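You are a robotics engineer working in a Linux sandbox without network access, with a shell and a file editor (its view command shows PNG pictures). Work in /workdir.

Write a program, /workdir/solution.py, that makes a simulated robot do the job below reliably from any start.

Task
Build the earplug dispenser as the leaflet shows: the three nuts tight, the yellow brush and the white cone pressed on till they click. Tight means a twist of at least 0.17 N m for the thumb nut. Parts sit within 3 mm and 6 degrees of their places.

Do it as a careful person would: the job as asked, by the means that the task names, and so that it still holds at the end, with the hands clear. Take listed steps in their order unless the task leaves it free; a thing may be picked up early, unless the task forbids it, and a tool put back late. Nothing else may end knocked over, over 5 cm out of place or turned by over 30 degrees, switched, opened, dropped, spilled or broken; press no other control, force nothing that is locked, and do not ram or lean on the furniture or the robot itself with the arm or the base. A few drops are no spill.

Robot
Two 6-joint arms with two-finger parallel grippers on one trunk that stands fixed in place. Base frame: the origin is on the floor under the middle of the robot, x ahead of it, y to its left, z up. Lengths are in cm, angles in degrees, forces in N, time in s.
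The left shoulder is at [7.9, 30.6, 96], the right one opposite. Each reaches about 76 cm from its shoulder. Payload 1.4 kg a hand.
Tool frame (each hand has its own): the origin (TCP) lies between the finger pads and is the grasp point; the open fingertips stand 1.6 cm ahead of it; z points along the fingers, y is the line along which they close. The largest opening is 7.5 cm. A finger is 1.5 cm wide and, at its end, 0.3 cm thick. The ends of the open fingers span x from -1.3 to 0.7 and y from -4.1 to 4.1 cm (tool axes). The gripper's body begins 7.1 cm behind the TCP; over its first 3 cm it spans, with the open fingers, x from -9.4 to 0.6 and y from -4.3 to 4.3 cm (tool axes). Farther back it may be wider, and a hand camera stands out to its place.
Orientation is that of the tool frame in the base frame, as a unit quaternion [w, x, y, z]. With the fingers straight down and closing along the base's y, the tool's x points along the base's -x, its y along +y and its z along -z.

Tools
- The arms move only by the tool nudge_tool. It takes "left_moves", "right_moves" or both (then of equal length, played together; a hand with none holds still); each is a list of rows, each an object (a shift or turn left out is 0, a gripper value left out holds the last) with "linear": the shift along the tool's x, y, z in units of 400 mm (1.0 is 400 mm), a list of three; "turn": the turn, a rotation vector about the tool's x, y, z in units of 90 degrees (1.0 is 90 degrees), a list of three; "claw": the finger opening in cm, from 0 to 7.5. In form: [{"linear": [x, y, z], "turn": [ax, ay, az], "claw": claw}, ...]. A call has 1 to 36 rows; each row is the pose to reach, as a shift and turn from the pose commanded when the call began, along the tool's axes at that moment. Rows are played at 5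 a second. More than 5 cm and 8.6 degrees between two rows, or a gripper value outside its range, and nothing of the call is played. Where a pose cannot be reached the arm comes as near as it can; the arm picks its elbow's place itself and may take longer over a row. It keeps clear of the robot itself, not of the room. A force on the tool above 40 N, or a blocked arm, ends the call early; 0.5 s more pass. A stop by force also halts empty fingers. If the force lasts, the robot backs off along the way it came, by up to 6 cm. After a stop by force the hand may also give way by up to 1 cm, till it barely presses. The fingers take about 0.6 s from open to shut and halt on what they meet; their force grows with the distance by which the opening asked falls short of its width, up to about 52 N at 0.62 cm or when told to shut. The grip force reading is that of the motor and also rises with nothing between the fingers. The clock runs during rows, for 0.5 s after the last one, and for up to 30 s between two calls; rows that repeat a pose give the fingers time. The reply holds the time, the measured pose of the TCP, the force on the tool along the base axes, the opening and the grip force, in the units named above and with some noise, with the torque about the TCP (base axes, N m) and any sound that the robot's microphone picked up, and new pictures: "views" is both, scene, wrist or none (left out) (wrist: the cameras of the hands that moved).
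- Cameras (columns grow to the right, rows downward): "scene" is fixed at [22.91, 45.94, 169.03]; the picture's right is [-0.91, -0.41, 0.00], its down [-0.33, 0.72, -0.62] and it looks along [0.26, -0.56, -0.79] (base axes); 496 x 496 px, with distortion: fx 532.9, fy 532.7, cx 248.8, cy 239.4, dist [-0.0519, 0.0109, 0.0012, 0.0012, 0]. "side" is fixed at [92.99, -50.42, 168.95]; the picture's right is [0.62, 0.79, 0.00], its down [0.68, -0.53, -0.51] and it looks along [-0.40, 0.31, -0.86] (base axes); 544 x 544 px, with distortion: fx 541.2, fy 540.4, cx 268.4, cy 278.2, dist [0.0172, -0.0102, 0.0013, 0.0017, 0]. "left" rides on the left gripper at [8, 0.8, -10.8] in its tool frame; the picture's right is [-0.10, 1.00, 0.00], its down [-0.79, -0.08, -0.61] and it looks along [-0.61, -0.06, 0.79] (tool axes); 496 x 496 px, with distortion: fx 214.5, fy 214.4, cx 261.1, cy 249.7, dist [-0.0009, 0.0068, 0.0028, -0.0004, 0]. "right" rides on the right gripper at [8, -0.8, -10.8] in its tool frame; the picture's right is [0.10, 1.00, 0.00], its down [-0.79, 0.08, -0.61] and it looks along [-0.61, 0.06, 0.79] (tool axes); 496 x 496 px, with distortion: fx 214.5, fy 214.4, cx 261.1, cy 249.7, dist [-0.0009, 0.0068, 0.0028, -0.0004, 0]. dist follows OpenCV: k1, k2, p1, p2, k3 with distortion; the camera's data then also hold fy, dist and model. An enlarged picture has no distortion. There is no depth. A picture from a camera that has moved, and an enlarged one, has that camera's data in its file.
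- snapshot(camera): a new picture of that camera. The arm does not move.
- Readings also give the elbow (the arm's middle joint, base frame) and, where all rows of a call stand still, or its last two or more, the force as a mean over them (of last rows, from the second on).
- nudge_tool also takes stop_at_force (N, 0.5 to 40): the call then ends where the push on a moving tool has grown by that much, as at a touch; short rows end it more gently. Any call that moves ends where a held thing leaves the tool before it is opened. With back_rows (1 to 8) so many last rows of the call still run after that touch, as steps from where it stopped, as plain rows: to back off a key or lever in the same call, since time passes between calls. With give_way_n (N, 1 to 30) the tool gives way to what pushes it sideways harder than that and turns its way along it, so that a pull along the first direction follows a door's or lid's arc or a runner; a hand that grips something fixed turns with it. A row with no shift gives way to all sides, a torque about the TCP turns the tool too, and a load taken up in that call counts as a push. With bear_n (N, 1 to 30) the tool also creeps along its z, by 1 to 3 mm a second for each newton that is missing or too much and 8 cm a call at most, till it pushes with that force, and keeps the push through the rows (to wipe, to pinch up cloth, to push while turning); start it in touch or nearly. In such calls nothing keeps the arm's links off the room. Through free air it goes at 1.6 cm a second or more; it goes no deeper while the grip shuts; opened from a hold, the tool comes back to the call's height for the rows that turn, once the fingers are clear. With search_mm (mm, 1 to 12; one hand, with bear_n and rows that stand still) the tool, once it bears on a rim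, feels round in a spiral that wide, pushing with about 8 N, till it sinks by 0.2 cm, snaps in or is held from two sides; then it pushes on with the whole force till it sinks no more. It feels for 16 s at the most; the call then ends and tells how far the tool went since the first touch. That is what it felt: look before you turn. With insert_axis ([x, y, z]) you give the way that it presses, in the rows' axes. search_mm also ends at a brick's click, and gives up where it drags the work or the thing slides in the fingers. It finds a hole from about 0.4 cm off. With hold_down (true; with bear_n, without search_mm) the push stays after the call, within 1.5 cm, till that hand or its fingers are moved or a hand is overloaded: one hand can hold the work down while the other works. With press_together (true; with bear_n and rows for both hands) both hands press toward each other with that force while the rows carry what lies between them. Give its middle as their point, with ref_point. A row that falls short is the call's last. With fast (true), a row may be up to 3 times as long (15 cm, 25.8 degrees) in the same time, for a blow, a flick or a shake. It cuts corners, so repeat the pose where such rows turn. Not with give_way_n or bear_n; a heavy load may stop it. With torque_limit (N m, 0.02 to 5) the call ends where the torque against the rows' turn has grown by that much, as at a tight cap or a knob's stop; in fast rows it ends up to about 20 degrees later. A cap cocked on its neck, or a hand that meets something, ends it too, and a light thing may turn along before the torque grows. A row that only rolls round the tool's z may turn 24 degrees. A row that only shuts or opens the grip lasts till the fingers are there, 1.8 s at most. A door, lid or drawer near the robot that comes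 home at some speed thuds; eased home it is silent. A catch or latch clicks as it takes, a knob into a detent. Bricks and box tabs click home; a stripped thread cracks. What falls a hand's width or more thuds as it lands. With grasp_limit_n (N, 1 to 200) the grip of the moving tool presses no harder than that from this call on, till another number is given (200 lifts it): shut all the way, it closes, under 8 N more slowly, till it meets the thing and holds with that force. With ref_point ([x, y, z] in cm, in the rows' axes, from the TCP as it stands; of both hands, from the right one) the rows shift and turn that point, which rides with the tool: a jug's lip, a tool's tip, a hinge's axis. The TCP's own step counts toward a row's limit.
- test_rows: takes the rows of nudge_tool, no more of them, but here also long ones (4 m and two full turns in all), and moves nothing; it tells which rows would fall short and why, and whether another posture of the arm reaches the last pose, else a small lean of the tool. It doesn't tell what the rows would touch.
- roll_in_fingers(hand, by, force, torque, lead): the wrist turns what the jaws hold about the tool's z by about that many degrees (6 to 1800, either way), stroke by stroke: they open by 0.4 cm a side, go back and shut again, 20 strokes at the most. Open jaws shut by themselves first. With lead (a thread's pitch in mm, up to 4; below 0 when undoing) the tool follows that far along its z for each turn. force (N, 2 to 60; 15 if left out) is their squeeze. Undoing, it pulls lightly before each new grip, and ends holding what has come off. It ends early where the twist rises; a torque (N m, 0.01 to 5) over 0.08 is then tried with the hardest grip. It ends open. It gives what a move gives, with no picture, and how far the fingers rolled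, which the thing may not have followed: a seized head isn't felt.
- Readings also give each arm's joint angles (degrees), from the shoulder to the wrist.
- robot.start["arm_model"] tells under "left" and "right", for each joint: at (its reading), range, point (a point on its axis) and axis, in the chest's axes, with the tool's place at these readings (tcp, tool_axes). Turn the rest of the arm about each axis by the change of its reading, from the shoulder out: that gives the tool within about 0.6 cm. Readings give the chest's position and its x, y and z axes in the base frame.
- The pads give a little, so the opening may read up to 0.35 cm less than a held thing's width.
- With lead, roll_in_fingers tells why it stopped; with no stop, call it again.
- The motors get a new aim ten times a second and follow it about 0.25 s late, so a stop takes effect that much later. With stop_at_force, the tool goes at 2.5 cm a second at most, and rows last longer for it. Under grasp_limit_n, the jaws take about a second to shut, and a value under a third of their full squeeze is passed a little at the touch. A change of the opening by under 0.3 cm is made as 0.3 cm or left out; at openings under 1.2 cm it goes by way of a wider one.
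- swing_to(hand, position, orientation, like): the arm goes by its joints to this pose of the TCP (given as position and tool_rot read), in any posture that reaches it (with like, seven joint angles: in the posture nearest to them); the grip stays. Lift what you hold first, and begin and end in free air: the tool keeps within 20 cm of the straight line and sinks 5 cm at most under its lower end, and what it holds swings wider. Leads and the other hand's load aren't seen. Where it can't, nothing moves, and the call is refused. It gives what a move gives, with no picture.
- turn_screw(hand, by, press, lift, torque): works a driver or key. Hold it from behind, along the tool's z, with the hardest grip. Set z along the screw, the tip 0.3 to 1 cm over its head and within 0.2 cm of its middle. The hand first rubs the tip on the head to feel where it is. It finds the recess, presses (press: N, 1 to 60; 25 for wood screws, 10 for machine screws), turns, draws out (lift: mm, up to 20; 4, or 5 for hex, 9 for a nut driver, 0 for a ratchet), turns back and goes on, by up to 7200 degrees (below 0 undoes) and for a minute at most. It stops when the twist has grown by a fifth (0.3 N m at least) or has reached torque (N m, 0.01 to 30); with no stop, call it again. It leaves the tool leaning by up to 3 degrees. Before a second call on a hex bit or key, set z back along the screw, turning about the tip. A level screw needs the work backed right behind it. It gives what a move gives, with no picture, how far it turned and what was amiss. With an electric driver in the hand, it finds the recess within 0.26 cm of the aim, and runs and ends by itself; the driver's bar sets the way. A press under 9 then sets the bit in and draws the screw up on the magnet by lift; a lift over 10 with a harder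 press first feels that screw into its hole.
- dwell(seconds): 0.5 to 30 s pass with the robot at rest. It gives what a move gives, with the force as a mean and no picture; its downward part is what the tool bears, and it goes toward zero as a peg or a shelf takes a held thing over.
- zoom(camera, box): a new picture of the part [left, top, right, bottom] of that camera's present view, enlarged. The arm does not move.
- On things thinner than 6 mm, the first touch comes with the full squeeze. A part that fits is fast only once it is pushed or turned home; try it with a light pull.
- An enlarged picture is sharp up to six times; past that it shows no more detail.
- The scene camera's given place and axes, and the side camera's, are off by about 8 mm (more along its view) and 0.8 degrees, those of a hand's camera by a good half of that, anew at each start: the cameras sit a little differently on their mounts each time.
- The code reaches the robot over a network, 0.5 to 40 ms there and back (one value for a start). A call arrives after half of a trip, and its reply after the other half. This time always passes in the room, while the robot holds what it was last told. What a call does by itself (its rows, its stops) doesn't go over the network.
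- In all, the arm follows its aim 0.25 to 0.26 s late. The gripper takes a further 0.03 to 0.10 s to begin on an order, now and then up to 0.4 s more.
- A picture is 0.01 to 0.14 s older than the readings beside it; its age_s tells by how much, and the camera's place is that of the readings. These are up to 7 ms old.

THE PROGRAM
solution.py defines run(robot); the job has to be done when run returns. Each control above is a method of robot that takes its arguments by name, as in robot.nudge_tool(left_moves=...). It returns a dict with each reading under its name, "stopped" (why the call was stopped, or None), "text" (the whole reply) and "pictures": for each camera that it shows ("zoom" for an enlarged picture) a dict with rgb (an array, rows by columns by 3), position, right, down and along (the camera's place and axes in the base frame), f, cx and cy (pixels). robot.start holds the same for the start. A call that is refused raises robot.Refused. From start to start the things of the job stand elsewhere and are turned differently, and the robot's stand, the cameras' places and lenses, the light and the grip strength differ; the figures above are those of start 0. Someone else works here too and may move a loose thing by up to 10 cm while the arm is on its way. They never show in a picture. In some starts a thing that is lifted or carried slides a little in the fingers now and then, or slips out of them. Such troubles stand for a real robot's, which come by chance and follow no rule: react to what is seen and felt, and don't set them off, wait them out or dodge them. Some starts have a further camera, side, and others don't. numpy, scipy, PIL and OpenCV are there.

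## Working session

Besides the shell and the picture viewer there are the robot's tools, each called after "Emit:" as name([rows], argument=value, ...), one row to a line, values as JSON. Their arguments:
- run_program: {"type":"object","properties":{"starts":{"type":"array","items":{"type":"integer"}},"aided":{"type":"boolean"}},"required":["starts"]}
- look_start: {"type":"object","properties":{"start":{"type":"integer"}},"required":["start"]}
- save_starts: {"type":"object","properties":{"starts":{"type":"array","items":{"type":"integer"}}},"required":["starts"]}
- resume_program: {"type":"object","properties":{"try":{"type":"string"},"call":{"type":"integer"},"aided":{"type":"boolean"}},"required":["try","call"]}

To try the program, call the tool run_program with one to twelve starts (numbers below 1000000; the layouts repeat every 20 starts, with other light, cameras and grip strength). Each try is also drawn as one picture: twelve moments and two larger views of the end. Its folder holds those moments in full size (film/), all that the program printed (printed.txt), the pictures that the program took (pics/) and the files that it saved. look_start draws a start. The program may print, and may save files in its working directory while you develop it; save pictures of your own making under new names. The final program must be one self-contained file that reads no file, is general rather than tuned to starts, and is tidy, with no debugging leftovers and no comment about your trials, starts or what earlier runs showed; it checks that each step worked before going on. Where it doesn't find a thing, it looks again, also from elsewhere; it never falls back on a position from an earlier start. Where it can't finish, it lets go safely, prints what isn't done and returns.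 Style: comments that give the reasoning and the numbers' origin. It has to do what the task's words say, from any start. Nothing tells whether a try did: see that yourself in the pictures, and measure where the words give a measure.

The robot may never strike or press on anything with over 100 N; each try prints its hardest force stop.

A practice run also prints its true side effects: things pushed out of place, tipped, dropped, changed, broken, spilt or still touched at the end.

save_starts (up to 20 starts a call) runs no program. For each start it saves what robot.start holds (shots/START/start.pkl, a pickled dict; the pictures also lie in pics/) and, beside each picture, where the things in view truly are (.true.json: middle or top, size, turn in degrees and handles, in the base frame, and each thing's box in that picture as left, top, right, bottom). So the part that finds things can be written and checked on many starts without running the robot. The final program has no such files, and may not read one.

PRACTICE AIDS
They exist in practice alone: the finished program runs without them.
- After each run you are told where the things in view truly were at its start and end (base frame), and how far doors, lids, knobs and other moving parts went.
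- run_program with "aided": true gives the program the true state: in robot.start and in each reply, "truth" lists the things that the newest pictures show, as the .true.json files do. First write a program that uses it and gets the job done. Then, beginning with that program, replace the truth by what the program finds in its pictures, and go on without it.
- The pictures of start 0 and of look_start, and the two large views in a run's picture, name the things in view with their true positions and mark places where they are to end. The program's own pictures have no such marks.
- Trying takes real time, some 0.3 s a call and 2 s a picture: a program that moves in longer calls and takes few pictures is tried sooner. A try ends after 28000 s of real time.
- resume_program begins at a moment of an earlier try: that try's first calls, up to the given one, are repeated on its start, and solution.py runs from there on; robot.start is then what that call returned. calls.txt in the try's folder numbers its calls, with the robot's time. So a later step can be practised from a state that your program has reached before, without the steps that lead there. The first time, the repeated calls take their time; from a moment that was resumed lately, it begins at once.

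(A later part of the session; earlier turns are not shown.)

```bash
cd /workdir; ls -la src dev; wc -l src/*
```

```text
dev:
total 868
drwxr-xr-x 3 agent agent   4096 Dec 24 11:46 .
drwxr-xr-x 8 agent agent   4096 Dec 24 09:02 ..
-rw-r--r-- 1 agent agent    433 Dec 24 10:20 build.py
-rw-r--r-- 1 agent agent   2417 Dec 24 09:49 bundle.py
-rw-r--r-- 1 agent agent   3017 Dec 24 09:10 cal1.py
-rw-r--r-- 1 agent agent   1084 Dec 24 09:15 cal2.py
-rw-r--r-- 1 agent agent  36331 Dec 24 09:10 cal_0.pkl
-rw-r--r-- 1 agent agent  39040 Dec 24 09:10 cal_20.pkl
-rw-r--r-- 1 agent agent  38139 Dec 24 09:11 cal_41.pkl
-rw-r--r-- 1 agent agent  39040 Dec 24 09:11 cal_62.pkl
-rw-r--r-- 1 agent agent    864 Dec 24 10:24 close1.py
-rw-r--r-- 1 agent agent   3370 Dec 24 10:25 close2.py
-rw-r--r-- 1 agent agent   1861 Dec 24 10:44 common.py
-rw-r--r-- 1 agent agent   3265 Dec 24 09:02 dims.py
-rw-r--r-- 1 agent agent    463 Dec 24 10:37 ed.py
-rw-r--r-- 1 agent agent   4308 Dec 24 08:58 exp.py
-rw-r--r-- 1 agent agent   1781 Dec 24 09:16 fing1.py
-rw-r--r-- 1 agent agent   7106 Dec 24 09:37 fing2.pkl
-rw-r--r-- 1 agent agent   3211 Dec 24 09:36 fing2.py
-rw-r--r-- 1 agent agent   3242 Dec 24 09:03 fit1.pkl
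-rw-r--r-- 1 agent agent   3671 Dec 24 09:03 fit1.py
-rw-r--r-- 1 agent agent   2134 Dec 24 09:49 fit2.py
-rw-r--r-- 1 agent agent    434 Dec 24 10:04 hand1.py
-rw-r--r-- 1 agent agent   1684 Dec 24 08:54 kin0.py
-rw-r--r-- 1 agent agent   1317 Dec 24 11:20 lag1.py
-rw-r--r-- 1 agent agent  43748 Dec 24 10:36 lay.pkl
-rw-r--r-- 1 agent agent   1690 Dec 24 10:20 load.py
-rw-r--r-- 1 agent agent   1584 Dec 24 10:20 m_close.py
-rw-r--r-- 1 agent agent   1643 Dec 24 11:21 m_exp2.py
-rw-r--r-- 1 agent agent    786 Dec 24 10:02 m_hand.py
-rw-r--r-- 1 agent agent   1813 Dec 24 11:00 m_nut1.py
-rw-r--r-- 1 agent agent   1575 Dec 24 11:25 m_nut2.py
-rw-r--r-- 1 agent agent   2713 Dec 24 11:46 m_nut3.py
-rw-r--r-- 1 agent agent   1571 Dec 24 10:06 m_small.py
-rw-r--r-- 1 agent agent    708 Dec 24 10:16 m_small2.py
-rw-r--r-- 1 agent agent   1670 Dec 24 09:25 m_survey.py
-rw-r--r-- 1 agent agent    660 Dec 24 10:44 m_try1.py
-rw-r--r-- 1 agent agent   1142 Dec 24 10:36 mklay.py
-rw-r--r-- 1 agent agent    428 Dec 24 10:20 note.py
-rw-r--r-- 1 agent agent   1243 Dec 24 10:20 rec.py
-rw-r--r-- 1 agent agent   1547 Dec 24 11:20 show.py
-rw-r--r-- 1 agent agent    582 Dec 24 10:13 small1.py
-rw-r--r-- 1 agent agent    962 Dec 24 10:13 small2.py
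-rw-r--r-- 1 agent agent    661 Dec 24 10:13 small3.py
-rw-r--r-- 1 agent agent    844 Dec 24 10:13 small4.py
drwxr-xr-x 2 agent agent   4096 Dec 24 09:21 src_old1
-rw-r--r-- 1 agent agent    568 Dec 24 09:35 sv.py
-rw-r--r-- 1 agent agent 472496 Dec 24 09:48 sv2.pkl
-rw-r--r-- 1 agent agent   1966 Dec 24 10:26 sv2.py
-rw-r--r-- 1 agent agent   2175 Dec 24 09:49 sv3.py
-rw-r--r-- 1 agent agent    506 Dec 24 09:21 t_board.py
-rw-r--r-- 1 agent agent    869 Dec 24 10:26 t_hunt.py
-rw-r--r-- 1 agent agent   1482 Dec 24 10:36 t_plan.py
-rw-r--r-- 1 agent agent   1710 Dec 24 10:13 util.py
-rw-r--r-- 1 agent agent   1066 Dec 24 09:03 wr1.py

src:
total 104
drwxr-xr-x 2 agent agent  4096 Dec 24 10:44 .
drwxr-xr-x 8 agent agent  4096 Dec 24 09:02 ..
-rw-r--r-- 1 agent agent 10851 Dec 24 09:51 a_geom.py
-rw-r--r-- 1 agent agent  7803 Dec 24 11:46 b_parts.py
-rw-r--r-- 1 agent agent 10772 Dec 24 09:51 c_vision.py
-rw-r--r-- 1 agent agent 15423 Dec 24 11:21 d_arm.py
-rw-r--r-- 1 agent agent 10687 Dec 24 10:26 e_find.py
-rw-r--r-- 1 agent agent  5713 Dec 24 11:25 f_room.py
-rw-r--r-- 1 agent agent  8628 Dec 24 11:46 g_plan.py
-rw-r--r-- 1 agent agent  4830 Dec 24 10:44 h_look.py
-rw-r--r-- 1 agent agent  7868 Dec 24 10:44 i_job.py
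  276 src/a_geom.py
  129 src/b_parts.py
  221 src/c_vision.py
  301 src/d_arm.py
  186 src/e_find.py
  105 src/f_room.py
  161 src/g_plan.py
   90 src/h_look.py
  152 src/i_job.py
 1621 total
```

```bash
cd /workdir; cat src/a_geom.py src/b_parts.py
```

```text
from functools import lru_cache
from itertools import product

import cv2
import numpy as np
from scipy.ndimage import maximum_filter
from scipy.spatial import ConvexHull
from scipy.spatial.transform import Rotation

cv2.setNumThreads(1)
norm, inv = np.linalg.norm, np.linalg.inv
UP = np.array([0.0, 0.0, 1.0])


# ---------------------------------------------------------------- poses (4 x 4, cm)

def rot(vector):
    """Rotation matrix of a rotation vector in degrees."""
    return cv2.Rodrigues(np.radians(np.asarray(vector, float)))[0]


def rotvec(R):
    """Rotation vector, in degrees, of a rotation matrix."""
    return Rotation.from_matrix(R).as_rotvec(degrees=True)


def pose(p=(0, 0, 0), R=None):
    T = np.eye(4)
    T[:3, 3] = p
    if R is not None:
        T[:3, :3] = R
    return T


def apply(T, points):
    return np.asarray(points, float) @ T[:3, :3].T + T[:3, 3]


def moved(T, shift=(0, 0, 0), turn=(0, 0, 0)):
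    """T shifted, and turned about its own origin, along the outer axes."""
    return pose(T[:3, 3] + shift, rot(turn) @ T[:3, :3])


def difference(A, B):
    """The shift and turn for which moved(B, ...) gives A."""
    return np.r_[A[:3, 3] - B[:3, 3], rotvec(A[:3, :3] @ B[:3, :3].T)]


def unit(v):
    v = np.asarray(v, float)
    return v / np.maximum(norm(v, axis=-1, keepdims=True), 1e-12)


def angle(a, b):
    return np.degrees(np.arccos(np.clip(unit(a) @ unit(b), -1, 1)))


def swing(a, b):
    """The shortest rotation that takes direction a to direction b."""
    axis = np.cross(a, b)
    if norm(axis) < 1e-9:
        axis = np.cross(a, (0.6, 0.8, 0.0))
    return rot(unit(axis) * angle(a, b))


def heading(degrees):
    return np.array([np.cos(np.radians(degrees)), np.sin(np.radians(degrees)), 0.0])


def poses(places, rotations):
    """Many poses at once."""
    T = np.zeros(np.broadcast_shapes(np.shape(places)[:-1], np.shape(rotations)[:-2]) + (4, 4))
    T[..., :3, :3], T[..., :3, 3], T[..., 3, 3] = rotations, places, 1
    return T


def spaced(points, count):
    """So many of the points, as far apart as they come."""
    chosen, gap = [0], np.inf
    while len(chosen) < count:
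        gap = np.minimum(gap, norm(points - points[chosen[-1]], axis=1))
        chosen.append(gap.argmax())
    return points[chosen]


# ---------------------------------------------------------------- solids
# A solid lists points along its edges: place, tangent and the outward normals of the two
# faces that meet there. Seen from an eye, an edge shows where exactly one of its faces is
# turned to the eye (an outline), or both are and they meet sharply (a crease).

CREASE_COS = np.cos(np.radians(38))


def showing_edges(table, eye):
    points, first, second = table[:, 0], table[:, 2], table[:, 3]
    sight = eye - points
    a, b = (sight * first).sum(1) > 0, (sight * second).sum(1) > 0
    return table[(a != b) | (a & b & ((first * second).sum(1) < CREASE_COS))]


class Lathe:
    """A turned solid about an upright axis. Its profile of (radius, height) runs up the outside."""

    def __init__(self, profile, at=(0, 0), step=0.15):
        self.a = np.array(profile, float)
        self.b = np.roll(self.a, -1, 0)
        self.at, self.step = np.array([at[0], at[1], 0.0]), step
        run = unit(self.b - self.a)
        self.normals = np.c_[run[:, 1], -run[:, 0]]
        rings = []
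        for (r, z), after, before in zip(self.a, self.normals, np.roll(self.normals, 1, 0)):
            if r > 0:
                t = np.linspace(0, 2 * np.pi, max(16, int(2 * np.pi * r / step)), endpoint=False)
                out = np.c_[np.cos(t), np.sin(t), 0 * t]
                rings.append(np.stack([self.at + out * r + UP * z, np.cross(UP, out),
                                       out * before[0] + UP * before[1], out * after[0] + UP * after[1]], 1))
        self.table = np.concatenate(rings)
        faces = (self.a[:, 0] > 0) | (self.b[:, 0] > 0)
        self.a, self.b, self.normals = self.a[faces], self.b[faces], self.normals[faces]

    def edges(self, eye):
        found = [showing_edges(self.table, eye)]
        x, y, height = eye - self.at
        for a, b, (nr, nz) in zip(self.a, self.b, self.normals):
            if abs(nr) < 0.05 or norm(b - a) < self.step:
                continue
            # The flank's outline lies where its normal stands square to the line of sight.
            c = (nr * a[0] - nz * (height - a[1])) / (nr * max(np.hypot(x, y), 1e-6))
            if abs(c) < 1:
                count = int(norm(b - a) / self.step)
                rz = a + (b - a) * ((np.arange(count) + 0.5) / count)[:, None]
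                for side in (-1, 1):
                    out = heading(np.degrees(np.arctan2(y, x) + side * np.arccos(c)))
                    rows = np.empty((count, 4, 3))
                    rows[:, 0] = self.at + rz[:, :1] * out + rz[:, 1:] * UP
                    rows[:, 1] = UP * nr - out * nz
                    rows[:, 2:] = out * nr + UP * nz
                    found.append(rows)
        return np.concatenate(found)

    def hides(self, points, eye):
        p, d = points - self.at, eye - points
        pp, pd, dd = [(u[:, :2] * v[:, :2]).sum(1)[:, None] for u, v in ((p, p), (p, d), (d, d))]
        z, dz = p[:, 2:], d[:, 2:] + 1e-12
        flat = np.abs(self.normals[:, 0]) < 1e-6
        a, b = self.a[flat], self.b[flat]
        t = (a[:, 1] - z) / dz
        rr = pp + 2 * t * pd + t * t * dd
        hit = ((t > 0) & (t < 1) & ((rr - a[:, 0] ** 2) * (rr - b[:, 0] ** 2) < 0)).any(1)
        a, b = self.a[~flat], self.b[~flat]
        slope = (b[:, 0] - a[:, 0]) / (b[:, 1] - a[:, 1])
        r, dr = a[:, 0] + slope * (z - a[:, 1]), slope * dz
        qa, qb, qc = dd - dr * dr + 1e-12, pd - r * dr, pp - r * r
        square = qb * qb - qa * qc
        for side in (-1, 1):
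            t = (side * np.sqrt(np.abs(square)) - qb) / qa
            level = z + t * dz
            hit |= ((square > 0) & (t > 0) & (t < 1) & ((level - a[:, 1]) * (level - b[:, 1]) < 0)).any(1)
        return hit

    def distance(self, points):
        """Distance from the surface, below zero inside."""
        p = points - self.at
        rz = np.c_[np.hypot(p[:, 0], p[:, 1]), p[:, 2]][:, None]
        run = self.b - self.a
        t = np.clip(((rz - self.a) * run).sum(2) / (run * run).sum(1), 0, 1)
        gap = norm(rz - self.a - t[..., None] * run, axis=2).min(1)
        s = (rz[..., 1] - self.a[:, 1]) / (run[:, 1] + 1e-12)
        crossings = ((s >= 0) & (s < 1) & (self.a[:, 0] + s * run[:, 0] > rz[..., 0])).sum(1)
        return np.where(crossings % 2, -gap, gap)


class Hull:
    """The convex hull of some corners, with upright through holes (x, y, radius)."""

    def __init__(self, corners, holes=(), step=0.3):
        corners = np.asarray(corners, float)
        hull = ConvexHull(corners)
        self.planes = np.unique(hull.equations.round(6), axis=0)
        self.holes = holes
        rows = []
        for i, (face, neighbours) in enumerate(zip(hull.simplices, hull.neighbors)):
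            for k, j in enumerate(neighbours):
                first, second = hull.equations[i, :3], hull.equations[j, :3]
                if j > i and first @ second < 0.9999:
                    a, b = corners[np.sort(np.delete(face, k))]
                    count = int(norm(b - a) / step) + 1
                    rows += [(a + (b - a) * (n + 0.5) / count, unit(b - a), first, second) for n in range(count)]
        for x, y, r in holes:
            for out in map(heading, np.arange(0, 360, 15 if r < 0.6 else 10)):
                for z, face in ((corners[:, 2].min(), -UP), (corners[:, 2].max(), UP)):
                    rows.append(((x, y, z) + out * r, (-out[1], out[0], 0), -out, face))
        self.table = np.array(rows)

    def edges(self, eye):
        return showing_edges(self.table, eye)

    def hides(self, points, eye):
        d = eye - points
        rate = d @ self.planes[:, :3].T + 1e-12
        t = -(points @ self.planes[:, :3].T + self.planes[:, 3]) / rate
        enter = np.where(rate < 0, t, 0).max(1).clip(0, None)
        leave = np.where(rate > 0, t, 1).min(1).clip(None, 1)
        hit = enter < leave
        for x, y, r in self.holes:
            ends = [norm(points[:, :2] + s[:, None] * d[:, :2] - (x, y), axis=1) for s in (enter, leave)]
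            hit &= np.maximum(*ends) > r
        return hit

    def distance(self, points):
        """A lower bound of the distance from the surface, below zero inside."""
        gap = (points @ self.planes[:, :3].T + self.planes[:, 3]).max(1)
        for x, y, r in self.holes:
            gap = np.maximum(gap, r - norm(points[:, :2] - (x, y), axis=1))
        return gap


def box(x, y, z, step=0.3):
    return Hull([(a, b, c) for a in x for b in y for c in z], step=step)


def slab(discs, z, holes=(), facets=16):
    """A plate whose outline is stretched round some discs (x, y, radius)."""
    outline = [(x, y, 0) + r * heading(a) for x, y, r in discs for a in np.arange(facets) * 360 / facets]
    return Hull([p + UP * level for p in outline for level in z], holes)


def pipe(inner, outer, z, at=(0, 0), step=0.15):
    return Lathe([(inner, z[0]), (outer, z[0]), (outer, z[1]), (inner, z[1])], at, step)


class Shape:
    """Some solids in one frame."""

    def __init__(self, *solids, clear=False):
        self.solids, self.clear = solids, clear
        self.points = np.concatenate([s.table[:, 0] for s in solids])
        self.balls = []
        for s in solids:
            middle = (s.table[:, 0].min(0) + s.table[:, 0].max(0)) / 2
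            self.balls.append((middle, norm(s.table[:, 0] - middle, axis=1).max() + 0.3))

    def edges(self, eye):
        return np.concatenate([s.edges(eye) for s in self.solids])

    def hides(self, points, eye):
        hidden = np.zeros(len(points), bool)
        sight = unit(points - eye)
        for solid, (middle, radius) in zip(self.solids, self.balls):
            to = middle - eye
            near = ~hidden & (to @ to - (sight @ to) ** 2 < radius ** 2)
            if near.any():
                hidden[near] = solid.hides(points[near], eye)
        return hidden

    def distance(self, points, cap=3.0):
        gap = np.full(len(points), cap)
        for solid, (middle, radius) in zip(self.solids, self.balls):
            near = norm(points - middle, axis=1) < radius + cap
            if near.any():
                gap[near] = np.minimum(gap[near], solid.distance(points[near]))
        return gap


class Body:
    """A shape at a pose."""

    def __init__(self, name, shape, T):
        self.name, self.shape, self.T = name, shape, T

    def hides(self, points, eye):
        back = inv(self.T)
        return self.shape.hides(apply(back, points), apply(back, eye))

    def distance(self, points):
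        return self.shape.distance(apply(inv(self.T), points))


# ---------------------------------------------------------------- the kit
# Sizes (cm) were fitted to enlarged pictures. The world frame has its origin on the board's
# top, under the axle of the finished dispenser; x points to the leaflet and z up. A part's own
# frame has its origin under its axis, and stands as the part does in the dispenser.

TABLE = -1.1
BOARD_X, BOARD_Y = (-19.48, 10.42), (-37.95, 37.95)
BASE_X, BASE_Y = (-9.9, 8.5), (-8.97, 8.97)
RODS = [(6.6, 0.0), (-2.2, 6.2), (-2.2, -6.2)]
BASE_TOP, ROD_TOP = 0.8, 11.08
OUTLET, SLOT, BRUSH_HOLE = (-2.7, 0.0), (-8.1, 5.5), (1.29, -2.37)
PLATE = [(x, y, 1.3) for x, y in RODS] + [(-2.6, 0, 2.16)]
ROD_HOLES = [(x, y, 0.355) for x, y in RODS]

BOARD = Shape(box(BOARD_X, BOARD_Y, (-0.82, 0), 0.8))
BASE = Shape(slab([(x, y, 1.57) for x in (-8.33, 6.93) for y in (-7.4, 7.4)], (0, BASE_TOP)),
             *[Lathe([(0, BASE_TOP), (0.28, BASE_TOP), (0.28, ROD_TOP - 0.1), (0.18, ROD_TOP), (0, ROD_TOP)], at)
               for at in RODS],
             pipe(2.15, 2.45, (BASE_TOP, 1.1), OUTLET, 0.3),
             box((-8.65, -7.55), (2.2, 8.8), (BASE_TOP, 1.8)))
HOLDERS = Shape(box((-16.7, -15.3), (2.2, 8.8), (0, 0.9)), pipe(0.5, 1.09, (0, 0.8), (-16, -5)))
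PEGS = Shape(pipe(0, 1.0, (0, 0.8), (-7, 32.5)), pipe(0, 0.52, (0.8, 1.25), (-7, 32.5)),
             *[pipe(0, 0.26, (0, 1.0), at) for y in (0, 1, 2) for at in ((-10.5, -13.5 - 5 * y), (-15.5, 23 + 5.5 * y))])


def bush(bore, outer, height):
    """A sleeve with a chamfer at both ends of its bore."""
    return Shape(Lathe([(bore, 0.1), (bore + 0.1, 0), (outer, 0), (outer, height), (bore + 0.1, height), (bore, height - 0.1)],
                       step=0.1))


class Kind:
    """A sort of part.

    colour: bounds on brightness, redness and yellowness (see tints).
    rests: the tilts at which it can lie on level ground.
    grip: the width between the jaws, how far their middle is from the axis, and the heights to take it at.
    places: where it belongs in the dispenser.
    entry: how high above that place it meets what guides it.
    fall: how far it may be left to slide down that guide.
    spins: after how many degrees about its axis it looks the same (0: it is round).
    keyed: whether that turn matters in the dispenser.
    flips: whether it is the same upside down.
    weight, squeeze: in N."""

    def __init__(self, name, shape, colour, rests, grip, places, entry, fall=0.0,
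                 spins=0, keyed=False, flips=False, weight=0.1, squeeze=200):
        self.name, self.shape, self.colour, self.rests = name, shape, np.array(colour, float), rests
        self.width, self.offset, self.heights = grip
        self.places, self.entry, self.fall = places, entry, fall
        self.spins, self.keyed, self.flips, self.weight, self.squeeze = spins, keyed, flips, weight, squeeze
        self.height = shape.points[:, 2].max()
        self.middle = UP * self.height / 2
        self.radius = norm(shape.points[:, :2], axis=1).max()
        self.size = norm(shape.points - self.middle, axis=1).max()
        self.corners = spaced(shape.points[ConvexHull(shape.points).vertices], 32)


def on_rods(height):
    return [(x, y, height) for x, y in RODS]


ANY, DARK, PALE = [(-9, 9)] * 3, [(-9, -0.7), (-0.35, 0.1), (-0.6, -0.1)], [(-0.7, 0.9), (-0.3, 0), (-0.55, -0.15)]
YELLOW, ORANGE = [(-1.6, 0.9), (-0.25, 0.25), (0.2, 9)], [(-1.6, 0.3), (0.3, 9), (0.1, 9)]
TEAL = [(-1.3, 0.3), (-9, -0.6), (-0.7, 0)]

CUP = Kind("cup", Shape(Lathe([(0, 0), (2.01, 0), (2.4, 2.58), (2.25, 2.58), (1.89, 0.23), (0, 0.23)], step=0.2)),
           ORANGE, (0, 82, 180), (4.8, 0, [2.2]), [(*OUTLET, BASE_TOP)], 0.3, squeeze=15)
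LONG = Kind("long sleeve", bush(0.355, 0.8, 4.5), ANY, (0, 90), (1.6, 0, [3.6, 2.9, 2.25, 4.2]),
            on_rods(BASE_TOP), ROD_TOP - BASE_TOP, fall=2.5, flips=True, weight=0.2)
AXLE = Kind("axle plate", Shape(slab(PLATE, (0, 0.5), ROD_HOLES + [(*OUTLET, 1.0)], 24),
                                Lathe([(0, 0.5), (0.59, 0.5), (0.59, 3.77), (0.46, 3.9), (0, 3.9)])),
            PALE, (0,), (1.2, 0, [2.9]), [(0, 0, 5.3)], ROD_TOP - 5.3, fall=0.5, spins=360, keyed=True, weight=0.7)
SHORT = Kind("short sleeve", bush(0.355, 0.8, 3.0), DARK, (0, 90), (1.6, 0, [2.2, 1.5, 2.75]),
             on_rods(5.8), ROD_TOP - 5.8, fall=1.5, flips=True)
RING = Kind("glide ring", bush(0.66, 1.3, 0.6), DARK, (0,), (2.6, 0, [0.45, 0.7]), [(0, 0, 5.8)], 3.4, fall=1.5, flips=True)
WHEEL = Kind("wheel", Shape(slab([(0, 0, 5.15)], (0, 2.2), [(*2.7 * heading(a)[:2], 0.84) for a in (0, 90, 180, 270)], 40),
                            Lathe([(0, 2.2), (1.095, 2.2), (1.095, 4.66), (0.95, 4.8), (0, 4.8)])),
             ORANGE, (0,), (2.2, 0, [3.8]), [(0, 0, 6.4)], 2.8, fall=0.5, spins=90, keyed=True, weight=1.0)
COLLAR = Kind("collar plate",
              Shape(slab(PLATE, (0, 0.5), ROD_HOLES + [(0, 0, 1.21), (1.29, 2.37, 0.84), (*BRUSH_HOLE, 0.45)], 24),
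                    Lathe([(4.08, 0.5), (4.39, 0.5), (4.39, 1.7), (4.2, 1.7), (4.08, 1.58)], step=0.3)),
              TEAL, (0,), (0.42, 4.18, [1.6, 1.25]), [(0, 0, 8.8)], 2.3, fall=0.5, spins=360, keyed=True, weight=0.7)
NUT = Kind("thumb nut", Shape(Lathe([(0.325, 0), (0.74, 0), (0.74, 0.56), (1.2, 0.56), (1.2, 1.58), (0.325, 1.58)], step=0.1)),
           YELLOW, (0, 50, 90, 180), (2.4, 0, [1.3, 1.15, 1.6]), on_rods(9.3), ROD_TOP - 9.3, weight=0.3)
RIBS = [r * heading(a + d) + UP * z for a in range(0, 360, 60) for d in (-6.3, 6.3)
        for r, z in ((1.5, 0.98), (1.59, 1.8), (0.45, 3.38))]
CONE = Kind("cone", Shape(Lathe([(0, 1.0), (1.12, 1.0), (1.12, 0.1), (1.22, 0), (1.5, 0), (1.5, 0.98), (1.15, 1.8), (0, 1.8)],
                                step=0.1), Hull(RIBS, step=0.15)),
            PALE, (0, 90, 122), (3.1, 0, [1.1, 0.8]), [(0, 0, 10.2)], 1.0, spins=60)
BRUSH = Kind("brush", Shape(Lathe([(0, 0), (0.31, 0), (0.39, 0.08), (0.39, 0.6), (0.65, 0.6), (0.65, 2.33), (0.58, 2.4), (0, 2.4)],
                                  step=0.1)),
             YELLOW, (0, 90, 180), (1.3, 0, [1.8, 1.4, 2.2]), [(*BRUSH_HOLE, 8.7)], 0.6)
CARD = Kind("card", Shape(box((-0.15, 0.15), (-2.8, 2.8), (0, 4.2), 0.15)), ANY, (0, 90), (0.3, 0, [3.3]),
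            [(*SLOT, BASE_TOP)], 1.0, fall=0.3, spins=180, keyed=True)
TUBE = Kind("tube", Shape(pipe(3.73, 4.0, (0, 8), step=0.25), clear=True), ANY, (0, 90), (0.5, 3.75, [7.4, 7.7]),
            [(0, 0, 9.3)], 1.2, flips=True, weight=0.6)
LID = Kind("lid", Shape(Lathe([(0, 0), (3.48, 0), (3.65, 0.8), (4.2, 0.8), (4.2, 1.13), (4, 1.25), (1.1, 1.41), (1.1, 2.83),
                               (0.94, 3), (0, 3)], step=0.2)),
           TEAL, (0, 150), (2.2, 0, [2.5, 2.2]), [(0, 0, 16.5)], 0.8, weight=0.4)
KINDS = [CUP, LONG, AXLE, SHORT, RING, WHEEL, COLLAR, NUT, BRUSH, CONE, CARD, TUBE, LID]

# The big parts have their own places on the board. They help to tell the board from afar.
LAID = {AXLE: (0, 19, 0), COLLAR: (0, -18.5, 0), WHEEL: (4, 32, 0), CUP: (-14.5, 15, 0), CARD: (-16, 5.5, 0),
        RING: (-7, 32.5, 0.8)}
COLOURS = {"board": (215, 165, 100), "base": (95, 85, 85), "axle plate": (250, 235, 215), "wheel": (215, 100, 25),
           "collar plate": (35, 130, 120), "cup": (200, 100, 35)}


class Part(Body):
    def __init__(self, kind, T):
        super().__init__(kind.name, kind.shape, T)
        self.kind = kind

    @property
    def middle(self):
        return apply(self.T, self.kind.middle)


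def within(points, xs, ys, margin=0.0):
    x, y = points[..., 0], points[..., 1]
    return (x > xs[0] - margin) & (x < xs[1] + margin) & (y > ys[0] - margin) & (y < ys[1] + margin)


def ground(points):
    """The height of the table, the board or the base under these points."""
    return np.where(within(points, BASE_X, BASE_Y), BASE_TOP, np.where(within(points, BOARD_X, BOARD_Y), 0, TABLE))
```

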